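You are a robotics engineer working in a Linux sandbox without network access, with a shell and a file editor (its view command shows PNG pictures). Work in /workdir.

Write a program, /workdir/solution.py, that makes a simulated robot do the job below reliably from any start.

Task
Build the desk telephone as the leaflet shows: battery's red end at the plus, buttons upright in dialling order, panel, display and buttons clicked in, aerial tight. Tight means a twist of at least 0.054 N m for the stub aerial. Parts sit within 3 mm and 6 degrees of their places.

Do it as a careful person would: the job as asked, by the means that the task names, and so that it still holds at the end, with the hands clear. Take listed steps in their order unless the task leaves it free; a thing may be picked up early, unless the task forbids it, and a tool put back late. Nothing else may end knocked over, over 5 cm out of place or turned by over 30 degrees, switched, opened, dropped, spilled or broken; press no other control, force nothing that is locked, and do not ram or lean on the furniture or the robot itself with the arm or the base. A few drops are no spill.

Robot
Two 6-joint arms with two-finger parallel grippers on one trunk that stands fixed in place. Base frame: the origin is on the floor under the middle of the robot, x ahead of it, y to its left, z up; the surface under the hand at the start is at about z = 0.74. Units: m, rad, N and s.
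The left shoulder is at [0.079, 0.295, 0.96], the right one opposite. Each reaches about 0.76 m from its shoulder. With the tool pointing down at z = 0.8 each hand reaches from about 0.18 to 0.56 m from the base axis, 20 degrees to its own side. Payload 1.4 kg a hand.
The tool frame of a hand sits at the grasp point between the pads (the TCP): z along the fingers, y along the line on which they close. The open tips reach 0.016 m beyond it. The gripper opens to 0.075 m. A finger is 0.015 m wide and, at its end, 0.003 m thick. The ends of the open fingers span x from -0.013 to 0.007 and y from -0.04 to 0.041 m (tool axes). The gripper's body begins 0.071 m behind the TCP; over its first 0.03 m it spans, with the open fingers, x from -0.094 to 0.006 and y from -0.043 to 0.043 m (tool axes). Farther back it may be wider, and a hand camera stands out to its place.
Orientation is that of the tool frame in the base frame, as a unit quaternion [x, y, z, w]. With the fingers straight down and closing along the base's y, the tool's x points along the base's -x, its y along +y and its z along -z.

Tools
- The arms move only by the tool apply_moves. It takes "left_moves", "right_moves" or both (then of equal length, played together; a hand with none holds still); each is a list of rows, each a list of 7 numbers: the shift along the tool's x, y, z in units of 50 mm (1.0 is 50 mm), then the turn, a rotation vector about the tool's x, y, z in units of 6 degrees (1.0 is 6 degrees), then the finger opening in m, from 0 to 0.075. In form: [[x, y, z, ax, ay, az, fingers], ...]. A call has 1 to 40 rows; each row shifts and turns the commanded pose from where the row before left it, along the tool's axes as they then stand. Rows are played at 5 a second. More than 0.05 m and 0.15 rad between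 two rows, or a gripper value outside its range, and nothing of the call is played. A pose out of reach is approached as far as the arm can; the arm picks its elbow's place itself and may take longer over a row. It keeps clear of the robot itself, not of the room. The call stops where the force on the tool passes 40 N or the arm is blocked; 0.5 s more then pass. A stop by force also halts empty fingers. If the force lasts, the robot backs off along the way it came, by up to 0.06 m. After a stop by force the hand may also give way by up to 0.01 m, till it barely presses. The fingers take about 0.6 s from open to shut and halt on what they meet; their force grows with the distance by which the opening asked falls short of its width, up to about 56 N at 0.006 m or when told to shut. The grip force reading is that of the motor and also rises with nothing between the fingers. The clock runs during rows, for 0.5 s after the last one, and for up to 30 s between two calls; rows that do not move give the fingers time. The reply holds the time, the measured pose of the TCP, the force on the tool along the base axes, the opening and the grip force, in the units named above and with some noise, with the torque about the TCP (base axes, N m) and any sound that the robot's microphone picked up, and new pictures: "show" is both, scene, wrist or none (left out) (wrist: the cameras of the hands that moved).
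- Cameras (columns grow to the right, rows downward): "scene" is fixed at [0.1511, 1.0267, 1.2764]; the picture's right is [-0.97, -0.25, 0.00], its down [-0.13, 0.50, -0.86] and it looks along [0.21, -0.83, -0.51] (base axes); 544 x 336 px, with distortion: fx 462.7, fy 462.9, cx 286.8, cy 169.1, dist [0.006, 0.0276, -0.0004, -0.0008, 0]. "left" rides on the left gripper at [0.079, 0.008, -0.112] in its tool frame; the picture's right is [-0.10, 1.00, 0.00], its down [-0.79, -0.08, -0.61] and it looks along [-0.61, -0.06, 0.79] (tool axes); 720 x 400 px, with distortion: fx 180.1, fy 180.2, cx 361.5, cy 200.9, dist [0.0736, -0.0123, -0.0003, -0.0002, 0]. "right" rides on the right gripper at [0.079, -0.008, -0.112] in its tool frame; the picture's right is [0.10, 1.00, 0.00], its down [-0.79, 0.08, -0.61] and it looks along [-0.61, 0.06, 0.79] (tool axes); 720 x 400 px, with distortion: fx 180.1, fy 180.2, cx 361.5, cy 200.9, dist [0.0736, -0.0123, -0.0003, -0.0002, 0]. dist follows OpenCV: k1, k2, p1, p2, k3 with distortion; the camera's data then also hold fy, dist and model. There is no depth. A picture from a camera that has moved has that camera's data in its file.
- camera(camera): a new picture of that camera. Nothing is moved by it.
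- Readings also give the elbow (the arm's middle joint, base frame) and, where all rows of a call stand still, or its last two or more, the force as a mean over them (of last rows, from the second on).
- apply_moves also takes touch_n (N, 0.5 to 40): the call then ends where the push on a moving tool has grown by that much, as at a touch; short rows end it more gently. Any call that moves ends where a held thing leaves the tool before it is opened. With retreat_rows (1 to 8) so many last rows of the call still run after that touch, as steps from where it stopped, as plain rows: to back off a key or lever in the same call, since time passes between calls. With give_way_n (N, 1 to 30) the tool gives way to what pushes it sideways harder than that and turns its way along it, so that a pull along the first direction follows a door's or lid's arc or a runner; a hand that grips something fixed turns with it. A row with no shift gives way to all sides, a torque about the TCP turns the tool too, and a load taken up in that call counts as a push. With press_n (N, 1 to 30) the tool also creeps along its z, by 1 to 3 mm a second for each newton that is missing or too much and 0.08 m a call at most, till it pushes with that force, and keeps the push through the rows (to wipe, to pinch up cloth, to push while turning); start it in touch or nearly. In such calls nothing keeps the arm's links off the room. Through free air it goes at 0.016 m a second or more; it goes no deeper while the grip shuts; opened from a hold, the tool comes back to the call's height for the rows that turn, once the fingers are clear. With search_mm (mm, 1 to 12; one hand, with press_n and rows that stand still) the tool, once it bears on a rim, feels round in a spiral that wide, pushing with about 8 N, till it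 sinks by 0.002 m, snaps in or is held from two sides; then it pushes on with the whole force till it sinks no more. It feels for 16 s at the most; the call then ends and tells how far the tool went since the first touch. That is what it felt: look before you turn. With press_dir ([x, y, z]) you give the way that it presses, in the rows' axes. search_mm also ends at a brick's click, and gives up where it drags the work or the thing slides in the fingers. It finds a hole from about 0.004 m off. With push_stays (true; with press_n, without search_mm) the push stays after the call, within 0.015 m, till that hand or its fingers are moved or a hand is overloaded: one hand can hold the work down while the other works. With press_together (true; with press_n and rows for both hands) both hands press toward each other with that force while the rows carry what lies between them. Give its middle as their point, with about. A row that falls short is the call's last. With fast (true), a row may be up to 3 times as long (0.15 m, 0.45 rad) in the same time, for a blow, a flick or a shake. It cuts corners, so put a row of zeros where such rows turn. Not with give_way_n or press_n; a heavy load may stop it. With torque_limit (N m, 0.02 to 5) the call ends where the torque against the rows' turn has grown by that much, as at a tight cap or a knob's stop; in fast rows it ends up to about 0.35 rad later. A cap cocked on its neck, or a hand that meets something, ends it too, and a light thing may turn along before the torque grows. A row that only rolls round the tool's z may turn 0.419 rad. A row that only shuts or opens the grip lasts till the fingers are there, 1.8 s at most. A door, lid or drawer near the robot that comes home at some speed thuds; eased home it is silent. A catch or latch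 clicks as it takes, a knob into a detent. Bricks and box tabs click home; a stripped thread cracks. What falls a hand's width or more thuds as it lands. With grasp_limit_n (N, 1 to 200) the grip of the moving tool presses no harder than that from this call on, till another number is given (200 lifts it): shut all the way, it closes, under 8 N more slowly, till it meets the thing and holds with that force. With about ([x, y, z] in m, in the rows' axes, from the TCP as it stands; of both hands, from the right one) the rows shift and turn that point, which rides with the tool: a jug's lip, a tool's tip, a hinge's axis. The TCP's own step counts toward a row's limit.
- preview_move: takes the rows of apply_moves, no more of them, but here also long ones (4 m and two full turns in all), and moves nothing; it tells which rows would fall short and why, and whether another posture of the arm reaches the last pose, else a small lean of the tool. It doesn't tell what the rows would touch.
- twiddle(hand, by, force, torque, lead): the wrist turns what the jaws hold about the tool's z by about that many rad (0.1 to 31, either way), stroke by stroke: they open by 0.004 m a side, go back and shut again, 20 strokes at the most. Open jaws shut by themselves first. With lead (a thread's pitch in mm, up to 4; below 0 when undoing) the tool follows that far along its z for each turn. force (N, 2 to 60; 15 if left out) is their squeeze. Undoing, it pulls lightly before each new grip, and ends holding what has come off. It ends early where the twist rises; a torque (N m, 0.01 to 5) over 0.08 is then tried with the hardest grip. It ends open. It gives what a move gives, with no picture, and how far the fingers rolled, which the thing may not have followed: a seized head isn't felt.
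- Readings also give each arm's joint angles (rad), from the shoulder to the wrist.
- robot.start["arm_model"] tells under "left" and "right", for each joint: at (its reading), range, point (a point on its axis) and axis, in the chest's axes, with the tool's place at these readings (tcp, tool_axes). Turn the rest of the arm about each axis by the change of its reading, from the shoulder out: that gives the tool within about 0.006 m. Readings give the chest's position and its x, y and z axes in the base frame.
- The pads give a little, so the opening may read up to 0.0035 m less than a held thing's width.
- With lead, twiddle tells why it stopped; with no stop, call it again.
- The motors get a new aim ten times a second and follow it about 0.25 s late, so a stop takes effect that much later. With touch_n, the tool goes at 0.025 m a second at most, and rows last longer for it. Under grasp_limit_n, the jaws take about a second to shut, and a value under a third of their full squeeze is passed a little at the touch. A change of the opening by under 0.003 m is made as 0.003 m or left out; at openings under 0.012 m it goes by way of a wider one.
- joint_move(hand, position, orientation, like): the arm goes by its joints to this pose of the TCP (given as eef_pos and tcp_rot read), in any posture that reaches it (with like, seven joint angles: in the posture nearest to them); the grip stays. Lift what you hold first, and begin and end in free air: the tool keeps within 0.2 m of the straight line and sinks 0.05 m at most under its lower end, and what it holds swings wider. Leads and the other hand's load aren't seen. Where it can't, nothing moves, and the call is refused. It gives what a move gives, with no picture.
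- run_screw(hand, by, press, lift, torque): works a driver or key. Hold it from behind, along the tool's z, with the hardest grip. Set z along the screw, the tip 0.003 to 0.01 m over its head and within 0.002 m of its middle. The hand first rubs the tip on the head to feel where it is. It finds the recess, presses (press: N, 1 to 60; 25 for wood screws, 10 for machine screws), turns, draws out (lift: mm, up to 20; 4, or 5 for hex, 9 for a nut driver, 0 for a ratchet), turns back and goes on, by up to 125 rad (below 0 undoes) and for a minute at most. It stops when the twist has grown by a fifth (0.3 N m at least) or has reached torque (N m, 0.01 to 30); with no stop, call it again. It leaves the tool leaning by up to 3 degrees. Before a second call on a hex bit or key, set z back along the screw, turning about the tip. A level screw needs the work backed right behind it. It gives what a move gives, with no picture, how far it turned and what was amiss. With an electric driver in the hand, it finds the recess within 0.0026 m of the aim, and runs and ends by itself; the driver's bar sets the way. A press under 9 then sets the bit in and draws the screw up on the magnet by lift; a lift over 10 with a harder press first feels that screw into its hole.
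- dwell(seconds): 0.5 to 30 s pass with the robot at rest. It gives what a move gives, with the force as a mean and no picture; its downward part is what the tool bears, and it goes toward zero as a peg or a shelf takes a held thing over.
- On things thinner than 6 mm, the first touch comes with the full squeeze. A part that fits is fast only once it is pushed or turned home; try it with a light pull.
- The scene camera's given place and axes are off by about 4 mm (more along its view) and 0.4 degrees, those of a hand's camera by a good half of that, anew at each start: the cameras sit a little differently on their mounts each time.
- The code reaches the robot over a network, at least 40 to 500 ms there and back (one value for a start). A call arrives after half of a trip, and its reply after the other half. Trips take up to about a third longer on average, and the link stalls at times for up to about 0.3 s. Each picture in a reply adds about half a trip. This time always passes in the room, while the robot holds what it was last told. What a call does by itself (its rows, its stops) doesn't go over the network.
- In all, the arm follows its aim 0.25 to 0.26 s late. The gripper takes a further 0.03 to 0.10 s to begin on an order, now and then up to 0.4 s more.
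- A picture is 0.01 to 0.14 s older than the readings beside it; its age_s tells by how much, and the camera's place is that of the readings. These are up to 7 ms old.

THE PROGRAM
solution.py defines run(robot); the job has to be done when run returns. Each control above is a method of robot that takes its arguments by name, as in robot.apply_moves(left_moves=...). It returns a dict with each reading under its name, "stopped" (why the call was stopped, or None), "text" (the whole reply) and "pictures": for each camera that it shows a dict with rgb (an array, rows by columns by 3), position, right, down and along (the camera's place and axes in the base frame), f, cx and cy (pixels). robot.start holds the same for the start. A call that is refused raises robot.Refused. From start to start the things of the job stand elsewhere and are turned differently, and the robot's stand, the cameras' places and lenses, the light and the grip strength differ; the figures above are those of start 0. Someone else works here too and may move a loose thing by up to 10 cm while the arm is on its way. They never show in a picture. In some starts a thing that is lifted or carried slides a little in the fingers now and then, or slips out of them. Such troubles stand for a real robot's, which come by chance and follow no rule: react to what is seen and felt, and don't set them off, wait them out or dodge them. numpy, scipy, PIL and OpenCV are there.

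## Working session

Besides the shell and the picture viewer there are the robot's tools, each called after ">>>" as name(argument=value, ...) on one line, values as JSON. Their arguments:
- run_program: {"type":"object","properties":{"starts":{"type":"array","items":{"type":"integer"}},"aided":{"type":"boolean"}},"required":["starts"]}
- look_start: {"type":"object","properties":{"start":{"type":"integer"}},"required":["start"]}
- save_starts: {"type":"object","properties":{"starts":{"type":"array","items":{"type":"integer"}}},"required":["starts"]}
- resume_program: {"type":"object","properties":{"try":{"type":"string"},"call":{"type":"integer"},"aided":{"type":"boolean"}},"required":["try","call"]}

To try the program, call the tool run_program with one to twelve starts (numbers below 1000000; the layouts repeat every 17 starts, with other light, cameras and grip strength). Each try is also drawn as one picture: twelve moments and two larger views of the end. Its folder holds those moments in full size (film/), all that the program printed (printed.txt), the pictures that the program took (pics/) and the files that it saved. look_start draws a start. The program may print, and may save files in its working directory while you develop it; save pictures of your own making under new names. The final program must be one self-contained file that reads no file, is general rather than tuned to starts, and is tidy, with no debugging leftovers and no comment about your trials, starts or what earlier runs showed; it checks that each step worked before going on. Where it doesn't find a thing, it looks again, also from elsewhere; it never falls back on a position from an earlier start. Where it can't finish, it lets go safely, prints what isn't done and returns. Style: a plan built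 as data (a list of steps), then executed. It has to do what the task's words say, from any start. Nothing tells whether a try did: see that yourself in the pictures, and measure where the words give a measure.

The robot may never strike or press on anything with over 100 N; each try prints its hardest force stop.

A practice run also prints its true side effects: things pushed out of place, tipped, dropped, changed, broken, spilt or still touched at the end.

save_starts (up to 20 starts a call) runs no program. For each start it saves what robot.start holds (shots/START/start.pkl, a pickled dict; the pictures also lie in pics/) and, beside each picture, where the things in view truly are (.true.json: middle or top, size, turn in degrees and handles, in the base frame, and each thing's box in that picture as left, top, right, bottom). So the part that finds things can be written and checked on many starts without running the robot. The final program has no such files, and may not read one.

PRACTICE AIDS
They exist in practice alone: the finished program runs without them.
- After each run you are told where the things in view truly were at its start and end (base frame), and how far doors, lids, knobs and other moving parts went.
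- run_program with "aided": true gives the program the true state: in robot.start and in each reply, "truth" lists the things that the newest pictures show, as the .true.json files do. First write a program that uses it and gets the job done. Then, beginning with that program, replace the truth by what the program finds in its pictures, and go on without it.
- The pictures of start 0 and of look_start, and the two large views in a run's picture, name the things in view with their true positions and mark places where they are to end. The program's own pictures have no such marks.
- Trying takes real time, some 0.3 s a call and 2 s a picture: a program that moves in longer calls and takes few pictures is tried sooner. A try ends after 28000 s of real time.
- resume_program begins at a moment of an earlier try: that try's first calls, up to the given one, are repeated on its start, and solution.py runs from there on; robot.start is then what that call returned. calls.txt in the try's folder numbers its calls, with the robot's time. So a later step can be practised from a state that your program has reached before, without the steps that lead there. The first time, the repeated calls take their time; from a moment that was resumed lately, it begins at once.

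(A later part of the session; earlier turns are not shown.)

View /tmp/a.png

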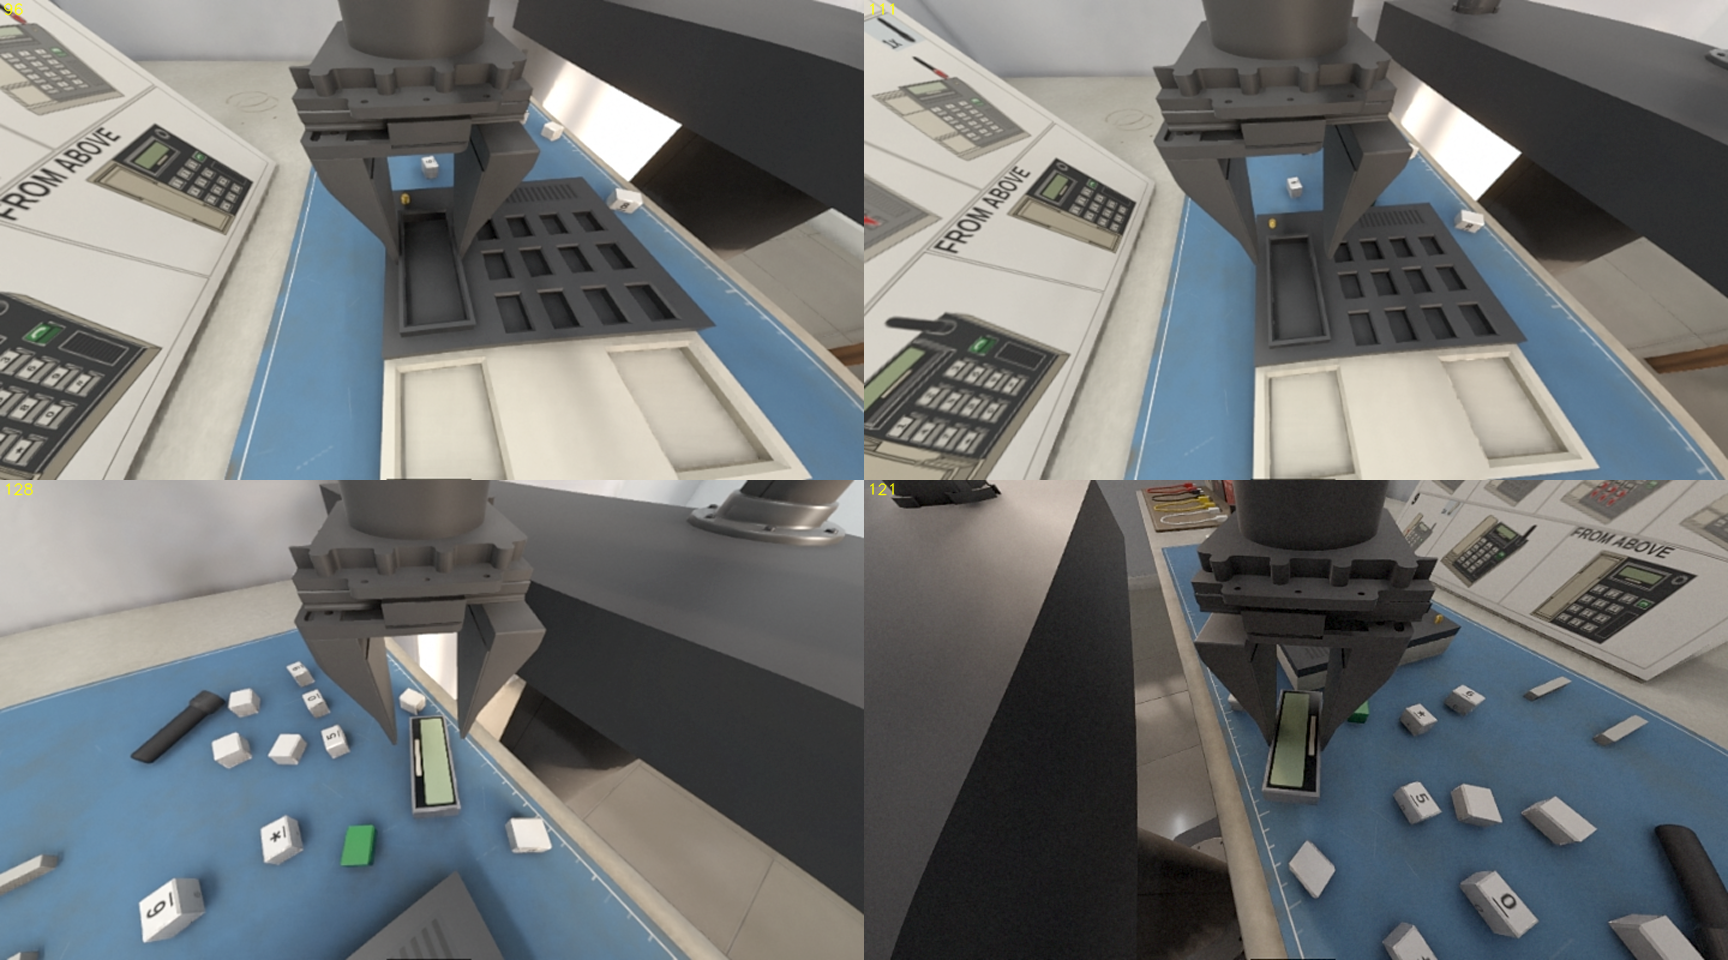

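```bash
cd /workdir; ls; wc -l src/* dev/*; cat dev/mk.sh; cat src/a_geo.py src/b_shape.py
```

```text
__pycache__
dev
pics
runs
shots
solution.py
src
start0
tools_truth.py
    82 src/a_geo.py
   129 src/b_shape.py
    71 src/c_chain.py
   182 src/d_view.py
    53 src/e_hand.py
    99 src/f_calib.py
   180 src/g_parts.py
   101 src/h_arm.py
    47 src/i_room.py
   159 src/j_world.py
    96 src/l_route.py
   103 src/m_skills.py
    57 dev/ba.py
    76 dev/ba0.py
    17 dev/calls.py
    19 dev/ex1.py
    31 dev/ex2.py
    28 dev/ex3.py
    32 dev/ex4.py
    57 dev/ex5.py
    28 dev/ex6.py
    62 dev/ex7.py
    43 dev/ex8.py
    16 dev/ex9.py
    27 dev/exlib.py
    23 dev/harness.py
    30 dev/kin0.py
     8 dev/known0.py
    44 dev/lib0.py
     6 dev/load.py
     4 dev/mk.sh
    75 dev/models.py
    19 dev/pv.py
    21 dev/replay.py
    14 dev/sheet.py
    30 dev/snap.py
    31 dev/track.py
     6 dev/v5.py
    69 dev/vis0.py
    26 dev/xarm.py
  2201 total
#!/bin/bash
cd /workdir; cat src/*.py > solution.py
if [ -n "$1" ]; then echo >> solution.py; cat "$@" dev/harness.py >> solution.py; fi
python -m py_compile solution.py
import collections
import copy
import functools
import itertools
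import re

import cv2
import numpy as np
from scipy.linalg import block_diag
from scipy.ndimage import minimum
from scipy.spatial import ConvexHull
from scipy.spatial.transform import Rotation

MM = 0.001
DEG = np.pi / 180
UP = np.array([0.0, 0.0, 1.0])


# ---------------------------------------------------------------- poses (4 x 4 matrices)

def unit(v):
    return v / (np.linalg.norm(v, axis=-1, keepdims=True) + 1e-12)


def rotation(vector):
    return cv2.Rodrigues(np.asarray(vector, float))[0]


def rotvec(matrix):
    return Rotation.from_matrix(matrix[:3, :3]).as_rotvec()


def pose(position=(0, 0, 0), turn=None):
    T = np.eye(4)
    T[:3, 3] = position
    if turn is not None:
        T[:3, :3] = turn
    return T


def shift(x=0.0, y=0.0, z=0.0):
    return pose((x, y, z))


def spin(axis, degrees):
    return pose(turn=rotation(np.eye(3)["xyz".index(axis)] * degrees * DEG))


def flat_pose(x, y, z, yaw):
    return shift(x, y, z) @ spin("z", yaw)


def inverse(T):
    return pose(-T[:3, :3].T @ T[:3, 3], T[:3, :3].T)


def apply(T, points):
    return np.asarray(points, float) @ T[:3, :3].T + T[:3, 3]


def nudge(T, d):
    """T shifted by d[:3] and turned by d[3:] about its own origin, both in the outer axes."""
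    return pose(T[:3, 3] + d[:3], rotation(d[3:]) @ T[:3, :3])


def gap(A, B):
    """The nudge that takes B to A."""
    return np.r_[A[:3, 3] - B[:3, 3], rotvec(A[:3, :3] @ B[:3, :3].T)]


def yaw_of(T):
    return np.degrees(np.arctan2(T[1, 0], T[0, 0]))


def wrap(degrees, period=360.0):
    return (degrees + period / 2) % period - period / 2


def angle_between(a, b):
    return np.degrees(np.arccos(np.clip(np.dot(unit(a), unit(b)), -1, 1)))


# ---------------------------------------------------------------- shapes (built in mm, kept in m)

SHARP, HOLLOW, ROUND, LINE = 0, 1, 2, 3


class Shape:
    """A thing as the edges that a camera sees on it and the convex solids that hide what is behind."""

    def __init__(self, spacing=3.0):
        self.spacing = spacing
        self.rows = []
        self.solids = []
        self.corners = []

    def edge(self, a, b, normal_a, normal_b, kind=SHARP, weight=1.0):
        a, b = np.array(a, float), np.array(b, float)
        length = np.linalg.norm(b - a)
        count = max(1, int(round(length / self.spacing)))
        margin = min(1.0, 0.25 * length) / length
        for f in margin + (1 - 2 * margin) * (np.arange(count) + 0.5) / count:
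            self.rows.append(np.r_[(a + f * (b - a)) * MM, unit(b - a), unit(np.array(normal_a, float)),
                                   unit(np.array(normal_b, float)), kind, weight])

    def solid(self, points, edges=True, smooth=0.0, foot=1.0, weight=1.0):
        """A convex solid. Creases under `smooth` degrees show only in outline; `foot` weighs the lowest edges."""
        points = np.array(points, float)
        hull = ConvexHull(points)
        planes = np.unique(np.round(hull.equations, 5), axis=0)
        self.solids.append(planes * [1, 1, 1, MM])
        self.corners.append(points[hull.vertices] * MM)
        if not edges:
            return
        lowest = points[:, 2].min() + 1e-6
        for i, (face, neighbours) in enumerate(zip(hull.simplices, hull.neighbors)):
            for k, j in enumerate(neighbours):
                crease = angle_between(hull.equations[i, :3], hull.equations[j, :3])
                a, b = points[np.delete(face, k)]
                share = weight * (foot if max(a[2], b[2]) < lowest else 1.0)
                if j > i and crease > 0.5 and share > 0:
                    self.edge(a, b, hull.equations[i, :3], hull.equations[j, :3],
                              ROUND if crease < smooth else SHARP, share)

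    def box(self, x0, x1, y0, y1, z0, z1, **style):
        self.solid(list(itertools.product((x0, x1), (y0, y1), (z0, z1))), **style)

    def lathe(self, x, y, profile, sides=16, **style):
        self.solid([(*p, z) for r, z in profile for p in circle(x, y, r, sides)], smooth=400 / sides, **style)

    def rounded(self, x0, x1, y0, y1, z0, z1, r, **style):
        turns = np.radians([0, 30, 60, 90])
        ball = [(np.cos(a) * np.cos(b), np.sin(a) * np.cos(b), np.sin(b)) for a in turns for b in turns]
        points = [(x + sx * r * u, y + sy * r * v, z + sz * r * w) for u, v, w in ball
                  for x, sx in ((x0 + r, -1), (x1 - r, 1)) for y, sy in ((y0 + r, -1), (y1 - r, 1))
                  for z, sz in ((z0 + r, -1), (z1 - r, 1))]
        self.solid(np.unique(np.round(points, 6), axis=0), smooth=60, **style)

    def loop(self, outline, z, before, after, kind=SHARP, weight=1.0):
        """Edges round an outline; the two faces' normals are given as (outward, upward)."""
        for a, b in zip(outline, np.roll(outline, -1, axis=0)):
            out = unit(np.array([b[1] - a[1], a[0] - b[0], 0.0]))
            self.edge((*a, z), (*b, z), before[0] * out + before[1] * UP, after[0] * out + after[1] * UP,
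                      kind, weight)

    def mark(self, outline, z, weight=1.0):
        self.loop(outline, z, (0, 1), (0, 1), weight=weight)

    def pocket(self, x, y, width, length, top, chamfer, weight=1.0):
        self.loop(rectangle(x, y, width + 2 * chamfer, length + 2 * chamfer), top, (0, 1), (-1, 1), weight=weight)
        self.loop(rectangle(x, y, width, length), top - chamfer, (-1, 1), (-1, 1), weight=weight)

    def ring(self, x, y, width, length, wall, z0, z1):
        """Four walls round a hollow of that width and length; they hide things but bring no edges."""
        for side in (-1, 1):
            self.box(x + side * width / 2, x + side * (width / 2 + wall), y - length / 2 - wall,
                     y + length / 2 + wall, z0, z1, edges=False)
            self.box(x - width / 2, x + width / 2, y + side * length / 2, y + side * (length / 2 + wall), z0, z1,
                     edges=False)

    def joined(self, other, T):
        """This shape with another one fixed to it at T."""
        both, turn = Shape(self.spacing), T[:3, :3].T
        rows = np.array(other.rows)
        both.rows = self.rows + list(np.c_[apply(T, rows[:, :3]), rows[:, 3:12] @ block_diag(turn, turn, turn),
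                                           rows[:, 12], rows[:, 13] * other.spacing / self.spacing])
        both.solids = self.solids + [planes @ inverse(T) for planes in other.solids]
        both.corners = self.corners + [apply(T, corners) for corners in other.corners]
        return both.done()

    def done(self):
        rows = np.array(self.rows).reshape(-1, 14)
        self.points, self.tangents, self.normal_a, self.normal_b = (rows[:, i:i + 3] for i in (0, 3, 6, 9))
        self.kind, self.weight = rows[:, 12], rows[:, 13]
        self.hull = np.vstack(self.corners)
        self.low, self.high = self.hull.min(0), self.hull.max(0)
        self.middle, self.radius = (self.low + self.high) / 2, np.linalg.norm(self.high - self.low) / 2
        return self

    def facing(self, eye):
        """Which edge points face an eye that is given in the shape's own frame."""
        sight = unit(eye - self.points)
        a, b = (sight * self.normal_a).sum(1), (sight * self.normal_b).sum(1)
        return np.select([self.kind == SHARP, self.kind == ROUND],
                         [np.maximum(a, b) > 0.03, a * b < 0], np.minimum(a, b) > 0.03)

    def hides(self, eye, points, grow=-0.15 * MM):
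        """Which of the points lie behind the shape for that eye."""
        hidden = np.zeros(len(points), bool)
        near = np.linalg.norm(np.cross(unit(points - eye), self.middle - eye), axis=1) < self.radius + grow
        for planes in self.solids if near.any() else ():
            at_eye = (planes[:, :3] @ eye + planes[:, 3] - grow)[:, None]
            at_point = planes[:, :3] @ points[near].T + planes[:, 3:] - grow
            crossing = at_eye / (at_eye - at_point + 1e-15)
            enter = np.where(at_eye > 0, np.where(at_point < 0, crossing, 2.0), 0.0).max(0)
            leave = np.where((at_eye <= 0) & (at_point > 0), crossing, 1.0).min(0)
            hidden[near] |= enter < leave
        return hidden

    def distance(self, points):
        """Roughly how far each point (of an array of any layout) lies outside the shape."""
        return np.min([(points @ planes[:, :3].T + planes[:, 3]).max(-1) for planes in self.solids], axis=0)


def rectangle(x, y, width, length):
    return np.array([(-1, -1), (1, -1), (1, 1), (-1, 1)]) * [width / 2, length / 2] + [x, y]


def circle(x, y, radius, sides=16):
    turns = (np.arange(sides) + 0.5) * 2 * np.pi / sides
    return np.c_[x + radius * np.cos(turns), y + radius * np.sin(turns)]
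```

```bash
cd /workdir; cat src/c_chain.py src/d_view.py src/e_hand.py
```

```text
# ---------------------------------------------------------------- the arm's kinematics

JOINTS = [0, 1, 3, 4, 5, 6]


def turns_about(axis, point, angles):
    """The poses that turn by each of the angles about a line."""
    K = np.cross(np.eye(3), axis)
    angles = np.asarray(angles)[..., None, None]
    T = np.zeros(angles.shape[:-2] + (4, 4))
    T[..., :3, :3] = np.eye(3) + np.sin(angles) * K + (1 - np.cos(angles)) * (K @ K)
    T[..., :3, 3] = point - T[..., :3, :3] @ point
    T[..., 3, 3] = 1
    return T


class Chain:
    """A swivel, three parallel hinges and a wrist of two joints, laid out at the posture `home`."""

    home = np.array([0, 0, 0, 0, np.pi / 2, 0])

    def __init__(self, model, chest):
        self.low, self.high = np.array(model["range"])[JOINTS].T
        points = apply(chest, np.array(model["point"])[JOINTS])
        axes = unit(np.array(model["axis"])[JOINTS] @ chest[:3, :3].T)
        tool = chest @ pose(model["tcp"], Rotation.from_matrix(np.array(model["tool_axes"]).T).as_matrix())
        for j, change in enumerate(self.home - np.array(model["at"])[JOINTS]):
            T = turns_about(axes[j], points[j], change)
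            points[j:], axes[j:], tool = apply(T, points[j:]), axes[j:] @ T[:3, :3].T, T @ tool
        self.points, self.axes, self.tool = points, axes, tool
        self.wrist = points[5] + axes[5] * (axes[5] @ (points[4] - points[5]))

    def links(self, q):
        """How each link has moved from home, for one posture or many."""
        frames = [np.eye(4)]
        for j in range(6):
            frames.append(frames[-1] @ turns_about(self.axes[j], self.points[j], q[..., j] - self.home[j]))
        return frames

    def forward(self, q):
        return self.links(q)[-1] @ self.tool

    def solve(self, T):
        """Joint angles for tool poses, and how far (rad) they are from the nearest limit: below 0 out of reach."""
        def planar(v):
            return v[..., 0] + 1j * v[..., 2]

        moved = T @ inverse(self.tool)
        wrist = moved[..., :3, :3] @ self.wrist + moved[..., :3, 3] - self.points[0]
        azimuth = np.arctan2(wrist[..., 1], wrist[..., 0])
        turn = turns_about(UP, np.zeros(3), -azimuth)[..., :3, :3] @ moved[..., :3, :3]
        pointing = turn @ self.axes[5]
        side = np.cross(self.axes[4], self.axes[5])
        lean = np.angle(planar(self.axes[5]) / planar(pointing))
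        shoulder, elbow, hinge = planar(self.points[1:4])
        upper, fore = elbow - shoulder, hinge - elbow
        span = (np.hypot(wrist[..., 0], wrist[..., 1]) + 1j * wrist[..., 2] + planar(self.points[0]) - shoulder
                - (planar(self.wrist) - hinge) * np.exp(-1j * lean))
        cosine = (abs(span) ** 2 - abs(upper) ** 2 - abs(fore) ** 2) / (2 * abs(upper) * abs(fore))
        bend = np.arccos(np.clip(cosine, -1, 1))
        q3 = np.angle(fore / upper) + bend
        q2 = np.angle((upper + fore * np.exp(-1j * q3)) / span)
        across = np.einsum("...ji,...j->...i", turn, turns_about(self.axes[1], np.zeros(3), lean)[..., :3, :3]
                           @ self.axes[4])
        q = np.stack([azimuth * self.axes[0, 2], q2, q3, wrap(lean - q2 - q3, 2 * np.pi),
                      np.pi / 2 + np.arcsin(np.clip(pointing[..., 1] * side[1], -1, 1)),
                      np.arctan2(across @ side, across @ self.axes[4])], axis=-1)
        room = np.minimum(q - self.low, self.high - q).min(-1)
        return q, np.minimum(room, np.where(cosine < 1, 0.5 * bend - 0.15, -0.15 - (cosine - 1)))


# ---------------------------------------------------------------- pictures and fitting shapes to them

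def spread(along, about):
    """A pose's covariance from its deviations in mm and degrees (one figure or three each)."""
    return np.diag(np.r_[np.ones(3) * along * MM, np.ones(3) * about * DEG] ** 2)


class Body:
    """A shape at a believed pose. Without a `doubt` (covariance) a fit leaves it where it is."""

    def __init__(self, shape, T, doubt=None):
        self.shape, self.T, self.doubt = shape, T, doubt


class View:
    """A picture with its lens and its camera's believed pose."""

    def __init__(self, picture):
        self.rgb = picture["rgb"]
        self.focal = np.array([picture["f"], picture.get("fy", picture["f"])])
        self.centre = np.array([picture["cx"], picture["cy"]])
        self.lens = np.array(picture.get("dist", np.zeros(5)), float)
        axes = Rotation.from_matrix(np.array([picture["right"], picture["down"], picture["along"]]).T)
        self.read = self.T = pose(picture["position"], axes.as_matrix())
        self.doubt = None
        self.blocked = np.zeros(self.rgb.shape[:2], np.uint8)
        self.blockers = []

    def smooth(self):
        return cv2.GaussianBlur(self.rgb.astype(np.float32), (0, 0), 0.6)

    def blue(self):
        red, green, blue = cv2.split(cv2.GaussianBlur(self.smooth, (0, 0), 1.0))
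        return cv2.morphologyEx(np.minimum(blue - red, 3 * (blue - green)) / (blue + red + 20), cv2.MORPH_CLOSE,
                                np.ones((5, 5)))

    def from_hand(self, mount):
        """The same picture in the tool's frame, with nothing counted as hidden."""
        view = copy.copy(self)
        view.T, view.doubt, view.blocked, view.blockers = mount, None, np.zeros_like(self.blocked), []
        return view

    def project(self, points):
        local = (points - self.T[:3, 3]) @ self.T[:3, :3]
        depth = np.maximum(local[..., 2], 1e-3)
        x, y = local[..., 0] / depth, local[..., 1] / depth
        k1, k2, p1, p2, k3 = self.lens
        r2 = np.minimum(x * x + y * y, 6.0)
        scale = 1 + r2 * (k1 + r2 * (k2 + r2 * k3))
        u = x * scale + 2 * p1 * np.clip(x * y, -6, 6) + p2 * (r2 + 2 * np.minimum(x * x, 6))
        v = y * scale + 2 * p2 * np.clip(x * y, -6, 6) + p1 * (r2 + 2 * np.minimum(y * y, 6))
        return np.stack([u, v], -1) * self.focal + self.centre

    def rays(self, pixels):
        K = np.array([[self.focal[0], 0, self.centre[0]], [0, self.focal[1], self.centre[1]], [0, 0, 1]])
        flat = cv2.undistortPointsIter(np.array(pixels, float).reshape(-1, 1, 2), K, self.lens, None, None,
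                                       (cv2.TERM_CRITERIA_COUNT, 20, 0))[:, 0]
        return unit(np.c_[flat, np.ones(len(flat))]) @ self.T[:3, :3].T

    def shows(self, points):
        """Which points lie in the picture and are not behind the gripper."""
        u, v = np.moveaxis(self.project(points), -1, 0)
        rows, columns = self.blocked.shape
        inside = (u > 4) & (v > 4) & (u < columns - 5) & (v < rows - 5)
        return inside & (self.blocked[(v * inside).astype(int), (u * inside).astype(int)] == 0)

    def hidden(self, points, but=()):
        hidden = np.zeros(len(points), bool)
        for body in self.blockers:
            if not any(body is other for other in but):
                back = inverse(body.T)
                hidden |= body.shape.hides(apply(back, self.T[:3, 3]), apply(back, points), 0.3 * MM)
        return hidden

    def sample(self, points, image=None):
        pixels = self.project(points).astype(np.float32)
        return cv2.remap(self.smooth if image is None else image, pixels, None, cv2.INTER_CUBIC,
                         borderMode=cv2.BORDER_REPLICATE)

    def seen(self, body, but=()):
        """The indices of a body's edge points that should show."""
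        shape = body.shape
        eye = apply(inverse(body.T), self.T[:3, 3])
        index = np.flatnonzero(shape.facing(eye))
        index = index[self.shows(apply(body.T, shape.points[index]))]
        index = index[~shape.hides(eye, shape.points[index])]
        return index[~self.hidden(apply(body.T, shape.points[index]), (body, *but))]

    def edges(self, body, index, width, image=None):
        """For edge points: the points, the pixels to the likeliest edge across them, its strength, pixels per m."""
        points = apply(body.T, body.shape.points[index])
        pixels = self.project(points)
        rates = np.stack([self.project(points + 1e-5 * axis) - pixels for axis in np.eye(3)], -1) / 1e-5
        along = np.einsum("nij,nj->ni", rates, body.shape.tangents[index] @ body.T[:3, :3].T)
        density = np.minimum(1.0, np.linalg.norm(along, axis=1) * body.shape.spacing * MM / 2.5)
        along = unit(along)
        across = along[:, ::-1] * [-1, 1]
        offsets = np.arange(-np.ceil(2 * width) - 2.5, np.ceil(2 * width) + 2.6, 0.5)
        grid = pixels[:, None] + offsets[:, None] * across[:, None]
        profile = sum(cv2.remap(self.smooth if image is None else image, (grid + k * along[:, None]).astype(np.float32),
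                                None, cv2.INTER_CUBIC, borderMode=cv2.BORDER_REPLICATE) for k in (-1, 0, 1)) / 3
        profile = profile.reshape(len(points), len(offsets), -1)
        step = np.linalg.norm(profile[:, 5:-3] - profile[:, 3:-5], axis=2)
        light = profile.mean(2)
        ridge = 2 * light[:, 4:-4] - light[:, :-8] - light[:, 8:]
        is_line = body.shape.kind[index, None] == LINE
        response = np.where(is_line, ridge, step)
        before, here, after = response[:, :-2], response[:, 1:-1], response[:, 2:]
        contrast = np.where(is_line, light[:, 5:-5] - np.maximum(light[:, 1:-9], light[:, 9:-1]), here)
        contrast = np.maximum(contrast, 0) / (4 + 0.05 * np.abs(light[:, 5:-5]))
        strength = ((here > before) & (here >= after)) * contrast ** 2 / (1 + contrast ** 2)
        place = offsets[5:-5] + np.clip(0.25 * (before - after) / np.minimum(before - 2 * here + after, -1e-6), -.25, .25)
        best = np.arange(len(points)), (strength * (1 + 0.15 * np.log1p(contrast))
                                        * np.exp(-0.5 * (place / width) ** 2)).argmax(1)
        return points, place[best], strength[best], density * body.shape.weight[index], \
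            np.einsum("ni,nij->nj", across, rates)


def adjust(views, bodies, widths, channel=None, believed=None):
    """Moves the doubtful ones among views and bodies till the bodies' edges lie on the pictures' edges.

    Each of them gets `sure`, the covariance that is left. Returns, for each body, the share of its
    edges that the pictures bear out and how much edge there was to see.
    """
    free = [item for item in (*views, *bodies) if item.doubt is not None]
    slots = {id(item): slice(6 * k, 6 * k + 6) for k, item in enumerate(free)}
    believed = [(believed or {}).get(item, item.T) for item in free]
    prior = block_diag(*[np.linalg.inv(item.doubt) for item in free]) if free else np.zeros((0, 0))
    information, visible = prior, {}
    for round_, width in enumerate(widths):
        rows, offsets, weights, shares, owners = [np.zeros((0, len(prior)))], [[]], [[]], [[]], [[]]
        for view, (k, body) in itertools.product(views, enumerate(bodies)):
            if round_ % 3 == 0:
                visible[id(view), k] = view.seen(body)
            if len(visible[id(view), k]):
                points, offset, strength, share, rate = view.edges(body, visible[id(view), k], width,
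                                                                   channel and channel(view))
                row = np.zeros((len(points), len(prior)))
                for item, sign in ((view, -1), (body, 1)):
                    if item.doubt is not None:
                        row[:, slots[id(item)]] = sign * np.c_[rate, np.cross(points - item.T[:3, 3], rate)]
                for gathered, new in zip((rows, offsets, weights, shares, owners),
                                         (row, offset, strength * share, share, np.full(len(points), k))):
                    gathered.append(new)
        rows, offsets, weights, shares, owners = map(np.concatenate, (rows, offsets, weights, shares, owners))
        pull = prior @ np.concatenate([[]] + [gap(T, item.T) for T, item in zip(believed, free)])
        step = np.zeros(len(prior))
        for tolerance in (1.0, 0.7, 0.5, 0.5):
            trust = weights / (1 + ((offsets - rows @ step) / (tolerance * width)) ** 2) ** 2 / (0.5 * width) ** 2
            information = prior + rows.T @ (rows * trust[:, None])
            step = np.linalg.solve(information, pull + rows.T @ (trust * offsets))
        for item in free:
            item.T = nudge(item.T, step[slots[id(item)]])
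    covariance = np.linalg.inv(information)
    for item in free:
        item.sure = covariance[slots[id(item)], slots[id(item)]]
    borne = weights * np.exp(-0.5 * ((offsets - rows @ step) / 0.6) ** 2)
    amounts = np.bincount(owners.astype(int), shares, len(bodies))
    return np.bincount(owners.astype(int), borne, len(bodies)) / (amounts + 1e-6), amounts


def overlap(view, mat, changes):
    """The one among several nudges of the camera that lays the mat's outline best over the blue in the picture."""
    v, u = np.mgrid[3:view.rgb.shape[0]:7, 3:view.rgb.shape[1]:7].reshape(2, -1)
    v, u = v[view.blocked[v, u] == 0], u[view.blocked[v, u] == 0]
    blue = view.blue[v, u]
    vote = np.clip(blue / np.percentile(blue, 97) * 3 - 1.8, -0.6, 0.6)
    rays, scores = view.rays(np.c_[u, v]), []
    for change in changes:
        turned = rays @ rotation(change[3:]).T
        eye = view.T[:3, 3] + change[:3] - mat.T[:3, 3]
        hits = eye[:2] + turned[:, :2] * (eye[2] / np.maximum(-turned[:, 2:], 1e-3))
        scores.append(vote[(np.abs(hits) < mat.shape.high[:2]).all(1)].sum())
    return changes[np.argmax(scores)]


def grid(*axes):
    return np.array(list(itertools.product(*axes)), float)


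# ---------------------------------------------------------------- the gripper (tool axes)

OPEN = 0.075
TIP = 0.015


@functools.lru_cache(maxsize=None)
def gripper(opening_mm):
    shape = Shape(2.0)
    sections = [(15, -6.5, 3.0), (-1, -20, 5.5), (-30, -46, 13), (-58, -92, 22)]
    for side in (-1, 1):
        def at(x, thickness, z):
            return x, side * (opening_mm / 2 + thickness), z

        for pair in zip(sections, sections[1:]):
            shape.solid([at(x, t, z) for z, back, thickness in pair for x in (back, 6.5) for t in (0, thickness)],
                        edges=False)
        front, inward = (1, 0, 0), (0, -side, 0)
        shape.edge(at(6.4, 3.15, 13.5), at(6.4, 5.36, 0), front, front)
        shape.edge(at(6.4, 5.36, -1), at(6.4, 9.72, -19), front, front)
        shape.edge(at(6.4, 0.15, 15), at(6.4, 3.15, 15), front, front, weight=3)
        shape.edge(at(5.4, 0.15, 15), at(-4.1, 0.15, 15), inward, inward)
        shape.edge(at(-8.6, 0.15, 12), at(-31, 0.87, -15), inward, inward)
    reach = max(44, opening_mm / 2 + 23)
    shape.box(-94, 7, -reach, reach, -72, -57, edges=False)
    shape.box(-94, 4, -46, 46, -95, -72, edges=False)
    shape.box(-76, -12, -32, 32, -150, -95, edges=False)
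    return shape.done()


@functools.lru_cache(maxsize=None)
def hand_points(opening_mm):
    """Points on the fingers, and points on the rest of the hand (tool axes)."""
    fingers = [(x, side * (opening_mm / 2 + share * np.interp(-z, [-15, 1, 30, 58], [3.2, 5.5, 13, 22])), z)
               for z in (15, 11, 7, 2, -4, -11, -19, -28, -38, -48) for side in (-1, 1) for share in (0.3, 1)
               for x in np.linspace(-6.3 - 0.86 * (15 - z), 6.4, 4)]
    reach = max(46, opening_mm / 2 + 23)
    body = np.vstack([grid(np.linspace(-94, 7, 6), np.linspace(-reach, reach, 6), [-57]),
                      grid([-94, 7], np.linspace(-reach, reach, 4), [-75, -95]),
                      grid([65, 85, 105], [-28, -9, 9, 28], [-98]), grid([105], [-28, 0, 28], [-118, -138])])
    return np.array(fingers) * MM, body * MM


def gripper_mask(view, tool, opening):
    """Where the hand's camera sees its own gripper."""
    mask = np.zeros_like(view.blocked)
    for corners in gripper(round(opening / MM)).corners:
        between = (corners[:, None] + corners).reshape(-1, 3) / 2
        cv2.fillConvexPoly(mask, cv2.convexHull(view.project(apply(tool, between)).round().astype(np.int32)), 1)
    mask[:5] = 1
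    return cv2.dilate(mask, np.ones((5, 5), np.uint8))
```

```bash
cd /workdir; cat src/f_calib.py src/g_parts.py
```

```text
# ---------------------------------------------------------------- where an arm truly is

class Calibration:
    """Learns from located pictures how an arm's true pose departs from its readings.

    Every link may sit a little askew and every joint gives under the weight beyond it. What is left
    over in the last picture is taken to hold for postures near that picture's.
    """

    noise = spread(0.6, 0.12)

    def __init__(self, chain):
        self.chain = chain
        self.pivots = np.vstack([chain.points, chain.tool[:3, 3]])
        links = [spread(15, 1.0)] + [spread(1.5, 0.25) for _ in range(5)] + [spread(4, 0.5)]
        for link, axis in zip(links, chain.axes):
            link[3:, 3:] += np.outer(axis, axis) * (2.5 * DEG) ** 2
        self.prior = block_diag(*links, np.diag(np.full(6, 0.02 ** 2)))
        self.values, self.covariance = np.zeros(len(self.prior)), self.prior
        self.sightings = []
        self.left_over = np.zeros(6), self.noise, chain.home

    def model(self, q, derive=True):
        """The tool's poses for the postures q (n by 6), and their derivatives by the values."""
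        chain = self.chain
        frames = np.array(chain.links(q)[1:])
        places = np.einsum("jnab,jb->jna", frames[..., :3, :3], chain.points) + frames[..., :3, 3]
        axes = np.einsum("jnab,jb->jna", frames[..., :3, :3], chain.axes)
        hand = frames[5, :, :3, :3] @ (chain.wrist + chain.tool[:3, 3]) / 2 + frames[5, :, :3, 3]
        loads = np.array([sum(np.einsum("na,na->n", np.cross(mass - places[j], -UP), axes[j])
                              for mass in (places[2], places[3], hand)[np.clip(j - 1, 0, 2):]) for j in range(6)])
        F, stages = np.tile(np.eye(4), (len(q), 1, 1)), []
        for j, (pivot, error) in enumerate(zip(self.pivots, self.values[:42].reshape(7, 6))):
            stages.append((F[:, :3, :3], F[:, :3, :3] @ (pivot + error[:3]) + F[:, :3, 3]))
            F = F @ pose(pivot + error[:3], rotation(error[3:])) @ shift(*-pivot)
            if j < 6:
                F = F @ turns_about(chain.axes[j], pivot, q[:, j] - chain.home[j] + self.values[42 + j] * loads[j])
        T = F @ chain.tool
        if not derive:
            return T
        J = np.zeros((len(q), 6, len(self.values)))
        for j, (turn, place) in enumerate(stages):
            J[:, :3, 6 * j:6 * j + 3] = J[:, 3:, 6 * j + 3:6 * j + 6] = turn
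            J[:, :3, 6 * j + 3:6 * j + 6] = np.cross(turn, (T[:, :3, 3] - place)[:, :, None], axis=1)
            if j < 6:
                J[:, :, 42 + j] = J[:, :, 6 * j + 3:6 * j + 6] @ chain.axes[j] * loads[j][:, None]
        return T, J

    def truth(self, read):
        """The true pose of the tool for a pose that is read, and its covariance."""
        q = self.chain.solve(read)[0]
        T, J = (item[0] for item in self.model(q[None]))
        rest, doubt, posture = self.left_over
        near = np.exp(-np.linalg.norm(q - posture) / 0.5)
        return nudge(T, near * rest), J @ self.covariance @ J.T + near ** 2 * doubt + (1.1 - near ** 2) * self.noise

    def reading(self, T):
        """The pose that is read when the tool truly is at T."""
        read = T
        for _ in range(4):
            read = read @ inverse(self.truth(read)[0]) @ T
        return read

    def postures(self, T):
        """Roughly the joint angles that take the tool to many true poses, and their room as in Chain.solve."""
        q, room = self.chain.solve(T)
        near = room > -0.35
        if near.any():
            read = self.chain.forward(q[near]) @ np.linalg.inv(self.model(q[near], False)) @ T[near]
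            q[near], room[near] = self.chain.solve(read)
        return q, room

    def move_tool(self, change):
        """Takes in that the tool lies elsewhere on the hand than the sightings so far assumed."""
        self.sightings = [(q, T @ change, weight) for q, T, weight in self.sightings]
        self.fit()

    def learn(self, read, T, information):
        """Takes in that the tool was seen at T, as surely as the information matrix says."""
        weight = np.linalg.solve(np.eye(6) + information @ self.noise, information)
        self.sightings.append((self.chain.solve(read)[0], T, (weight + weight.T) / 2))
        self.fit()

    def fit(self):
        postures, seen, weights = map(np.array, zip(*self.sightings))
        stiffness = np.linalg.inv(self.prior)
        for step in range(4):
            poses, J = self.model(postures)
            errors = np.c_[seen[:, :3, 3] - poses[:, :3, 3],
                           Rotation.from_matrix(seen[:, :3, :3] @ poses[:, :3, :3].transpose(0, 2, 1)).as_rotvec()]
            misfit = np.einsum("na,nab,nb->n", errors, weights, errors)
            trusted = J.transpose(0, 2, 1) @ (weights / (1 + (step > 0) * misfit / 25)[:, None, None])
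            if step < 3:
                self.covariance = np.linalg.inv(stiffness + (trusted @ J).sum(0))
                self.values += self.covariance @ (np.einsum("nka,na->k", trusted, errors) - stiffness @ self.values)
        gain = self.noise @ weights[-1]
        self.left_over = gain @ errors[-1], self.noise - gain @ self.noise, postures[-1]


# ---------------------------------------------------------------- the parts (mm; origin at the bottom's middle)

MAT_TOP, MAT_THICKNESS = 0.746, 0.006
KEYS = {name: (-50 + 32 * column, 14 - 27 * row)
        for row, names in enumerate([["1", "2", "3", "call"], "456", "789", "*0#"])
        for column, name in enumerate(names)}


def mat_shape():
    shape = Shape(8.0)
    shape.box(-174.6, 174.6, -429.8, 429.8, -6, 0, edges=False)
    shape.loop(rectangle(0, 0, 349.2, 859.6), 0, (0, 1), (1, 0), ROUND, 0.5)
    shape.loop(rectangle(0, 0, 349.2, 859.6), -6, (0, -1), (1, 0), ROUND, 0.2)
    shape.loop(rectangle(0, 0, 336.2, 846.6), 0, (0, 1), (0, 1), LINE)
    return shape.done()


def base_shape():
    shape = Shape()
    shape.loop(rectangle(0, 0, 190, 180), 24, (0, 1), (1, 0))
    shape.loop(rectangle(0, 0, 190, 180), 0, (1, 0), (1, 0), weight=0.1)
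    for x, y in rectangle(0, 0, 190, 180):
        shape.edge((x, y, 0), (x, y, 24), (x, 0, 0), (0, y, 0))
    shape.loop(rectangle(29, 0, 125.5, 173.5), 24, (0, 1), (-1, 0))
    shape.loop(rectangle(29, 0, 125.5, 173.5), 5, (0, 1), (-1, 0), HOLLOW, 0.5)
    shape.ring(29, 0, 125.5, 173.5, 3.2, 0, 24)
    shape.box(-95, 95, -90, 90, 0, 5, edges=False)
    shape.box(-95, -34, -90, 90, 0, 16, edges=False)
    shape.box(-95, -34, -33.8, 33.8, 0, 24, edges=False)
    for y in (-59, 59):
        shape.pocket(-66, y, 45.4, 45.4, 24, 2.5)
        shape.loop(rectangle(-66, y, 45.4, 45.4), 16, (0, 1), (-1, 0), HOLLOW, 0.5)
        shape.ring(-66, y, 45.4, 45.4, 3, 0, 21.5)
        shape.ring(-66, y, 50.4, 50.4, 3.7, 0, 24)
    shape.mark(rectangle(2, -42, 52, 38), 9)
    shape.loop(rectangle(2, -42, 47, 33), 7.9, (-1, 1), (-1, 1))
    shape.mark(rectangle(58, -42, 44, 44), 9)
    shape.mark(circle(58, -42, 19.4, 32), 9)
    for x, y in itertools.product((-13, 71), (23, 65)):
        shape.lathe(x, y, [(4, 5), (4, 9)], foot=0)
    for x in (-14, 72):
        shape.lathe(x, 44, [(2, 5), (2, 14), (0.8, 16)], sides=12, foot=0)
    return shape.done()


def panel_shape():
    shape = Shape()
    shape.loop(rectangle(0, 0, 132, 180), 14, (0, 1), (1, 0))
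    shape.loop(rectangle(0, 0, 132, 180), 5, (1, 0), (1, 0), weight=0.3)
    shape.box(-62, 62, -86, 86, 0, 5, edges=False)
    shape.box(-66, 66, -90, 90, 5, 7, edges=False)
    for x, y in KEYS.values():
        shape.pocket(x, y, 20.6, 14.6, 14, 1.2)
        shape.loop(rectangle(x, y, 20.6, 14.6), 7, (0, 1), (-1, 0), HOLLOW, 0.5)
    for y0, y1 in ((-90, -74.3), (-59.7, -47.3), (-32.7, -20.3), (-5.7, 6.7), (21.3, 90)):
        shape.box(-66, 66, y0, y1, 7, 13, edges=False)
    for x0, x1, y1 in ((-66, -60.3, 22), (-39.7, -28.3, 22), (-7.7, 3.7, 22), (24.3, 35.7, 22), (56.3, 66, 22),
                       (35, 57, 6.7)):
        shape.box(x0, x1, -90, y1, 7, 13, edges=False)
    shape.loop(rectangle(-14, 60, 88, 40), 24, (0, 1), (1, 0))
    shape.loop(rectangle(-14, 60, 88, 40), 14, (0, 1), (1, 0), HOLLOW, 0.5)
    shape.pocket(-14, 60, 80.7, 32.7, 24, 1.3)
    shape.loop(rectangle(-14, 60, 80.7, 32.7), 14, (0, 1), (-1, 0), HOLLOW, 0.5)
    shape.ring(-14, 60, 80.7, 32.7, 3.6, 13, 22.9)
    shape.lathe(50, 74, [(3, 13), (3, 20), (2, 21)], sides=12, foot=0)
    return shape.done()


def battery_shape():
    shape = Shape(2.0)
    shape.box(-23, 23, -16, 16, 0, 12, foot=0.3)
    shape.edge((8.3, -16, 12), (8.3, 16, 12), UP, UP)
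    return shape.done()


def speaker_shape():
    shape = Shape(2.0)
    shape.lathe(0, 0, [(18, 0), (18, 3.7)], sides=24, foot=0.5)
    shape.lathe(0, 0, [(11, 3.7), (11, 14)], sides=20, foot=0.1)
    return shape.done()


def board_shape():
    shape = Shape()
    shape.box(-50, 50, -28, 28, 0, 1.6, foot=0.3)
    shape.box(-17, 17, -14, 14, 1.6, 10.6, foot=0.1)
    for x in (-43, 43):
        shape.mark(circle(x, 0, 2.7, 8), 1.6, 0.7)
    return shape.done()


def display_shape():
    shape = Shape()
    shape.box(-40, 40, -16, 16, 0, 18, foot=0.3)
    shape.mark(rectangle(0, 3.8, 72.7, 20.3), 18)
    shape.mark(rectangle(0, -10.3, 31.7, 3.3), 18)
    return shape.done()


def button_shape():
    shape = Shape(1.5)
    shape.box(-10, 10, -7, 7, 0, 17)
    return shape.done()


def aerial_shape():
    shape = Shape(2.0)
    shape.lathe(0, 0, [(9.2, 0), (9.2, 14)], sides=20)
    shape.lathe(0, 0, [(7.1, 14), (6.5, 67)], sides=20, foot=0)
    return shape.done()


def handset_shape():
    shape = Shape()
    for y in (-59, 59):
        shape.rounded(-22.1, 22.1, y - 22.1, y + 22.1, 0, 27, 4.9, foot=0.3)
    shape.rounded(-19, 19, -76.2, 76.2, 19.6, 36, 5.9)
    return shape.done()


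def grips(tip, closing, width, pitches, cost=0.0, back=0.0):
    """Ways to hold a part, each as (the tool's pose in the part's frame, the width between the fingers, a cost).

    The fingertips lie round the point `tip`, drawn `back` along the fingers, and close along the part's
    axis `closing`. At pitch 0 they come from above; a greater pitch leans the hand toward its camera.
    """
    down = {"x": spin("z", 90), "y": spin("z", 0), "z": spin("x", 90)}[closing] @ spin("y", 180)
    return [(shift(*np.multiply(tip, MM)) @ down @ spin("z", flip) @ spin("y", -pitch)
             @ shift(z=-TIP - back * MM), width * MM, cost) for flip in (0, 180) for pitch in pitches]


class Kind:
    """What parts of one sort have in common. Turned by one of the `twins` (degrees), a part is as before."""

    def __init__(self, shape, ways, twins=(0,)):
        self.shape = shape
        ways = [way for way in ways if shape.distance(apply(way[0], hand_points(75)[1])).min() > 0.008]
        self.tools, self.widths, self.costs = map(np.array, zip(*ways))
        self.twins = np.array([spin("z", degrees) for degrees in twins])


LEANS, ALL_ROUND = range(-30, 41, 10), range(-180, 180, 10)
MAT = mat_shape()
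BASE = Kind(base_shape(), grips((-64.4, 0, 12), "x", 61.3, LEANS, 0.3) + grips((93.4, 0, 10), "x", 3.3, LEANS, 0.2)
            + grips((0, 88.4, 10), "y", 3.3, LEANS) + grips((0, -88.4, 11), "y", 3.3, LEANS))
PANEL = Kind(panel_shape(), grips((-8, 60, 16.5), "y", 40, LEANS) + grips((28.2, 60, 16.5), "x", 3.6, LEANS, 0.5))
BATTERY = Kind(battery_shape(), grips((0, 0, 6.5), "y", 32, LEANS) + grips((0, 0, 6.5), "x", 46, LEANS, 0.1))
SPEAKER = Kind(speaker_shape(), grips((0, 0, 7), "y", 22, LEANS), range(0, 360, 15))
BOARD = Kind(board_shape(), grips((0, 0, 4.5), "y", 28, LEANS) + grips((0, 0, 4.5), "x", 34, LEANS, 0.05))
DISPLAY = Kind(display_shape(), grips((0, 0, 11.5), "y", 32, LEANS))
BUTTON = Kind(button_shape(), grips((0, 0, 8.5), "x", 20, ALL_ROUND, 0.0, 1.5)
              + grips((0, 0, 8.5), "y", 14, ALL_ROUND, 0.05, 1.5) + grips((0, 0, 8.5), "z", 17, ALL_ROUND, 0.1, 1.5))
AERIAL = Kind(aerial_shape(), grips((0, 0, 35), "x", 13.6, [0]) + grips((0, 0, 38), "x", 13.6, [-55, -45, 45, 55]),
              range(0, 360, 15))
HANDSET = Kind(handset_shape(), grips((0, 0, 21), "x", 38, LEANS) + grips((0, -25, 21), "x", 38, LEANS, 0.3)
               + grips((0, 25, 21), "x", 38, LEANS, 0.3), (0, 180))


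def seat(x, y, z):
    return shift(x * MM, y * MM, z * MM)


class Part(Body):
    """A part with its `seat` in the base's frame, which it enters `depth` (mm) before it is home."""

    def __init__(self, name, kind, place=None, depth=0, clicks=False):
        super().__init__(kind.shape, None)
        self.name, self.kind, self.seat, self.depth, self.clicks = name, kind, place, depth * MM, clicks
        self.fitted, self.raised = False, 0.0


def all_parts():
    parts = [Part("base", BASE), Part("speaker", SPEAKER, seat(58, -42, 5), 4),
             Part("battery", BATTERY, seat(2, -42, 5), 4), Part("board", BOARD, seat(29, 44, 9), 7),
             Part("panel", PANEL, seat(29, 0, 19), 5, True), Part("display", DISPLAY, seat(15, 60, 33), 10, True),
             Part("aerial", AERIAL, seat(79, 74, 33), 7), Part("handset", HANDSET, seat(-66, 0, 16), 8)]
    parts += [Part("button " + key, BUTTON, seat(29 + x, y, 26), 7, True) for key, (x, y) in KEYS.items()]
    return {part.name: part for part in parts}
```

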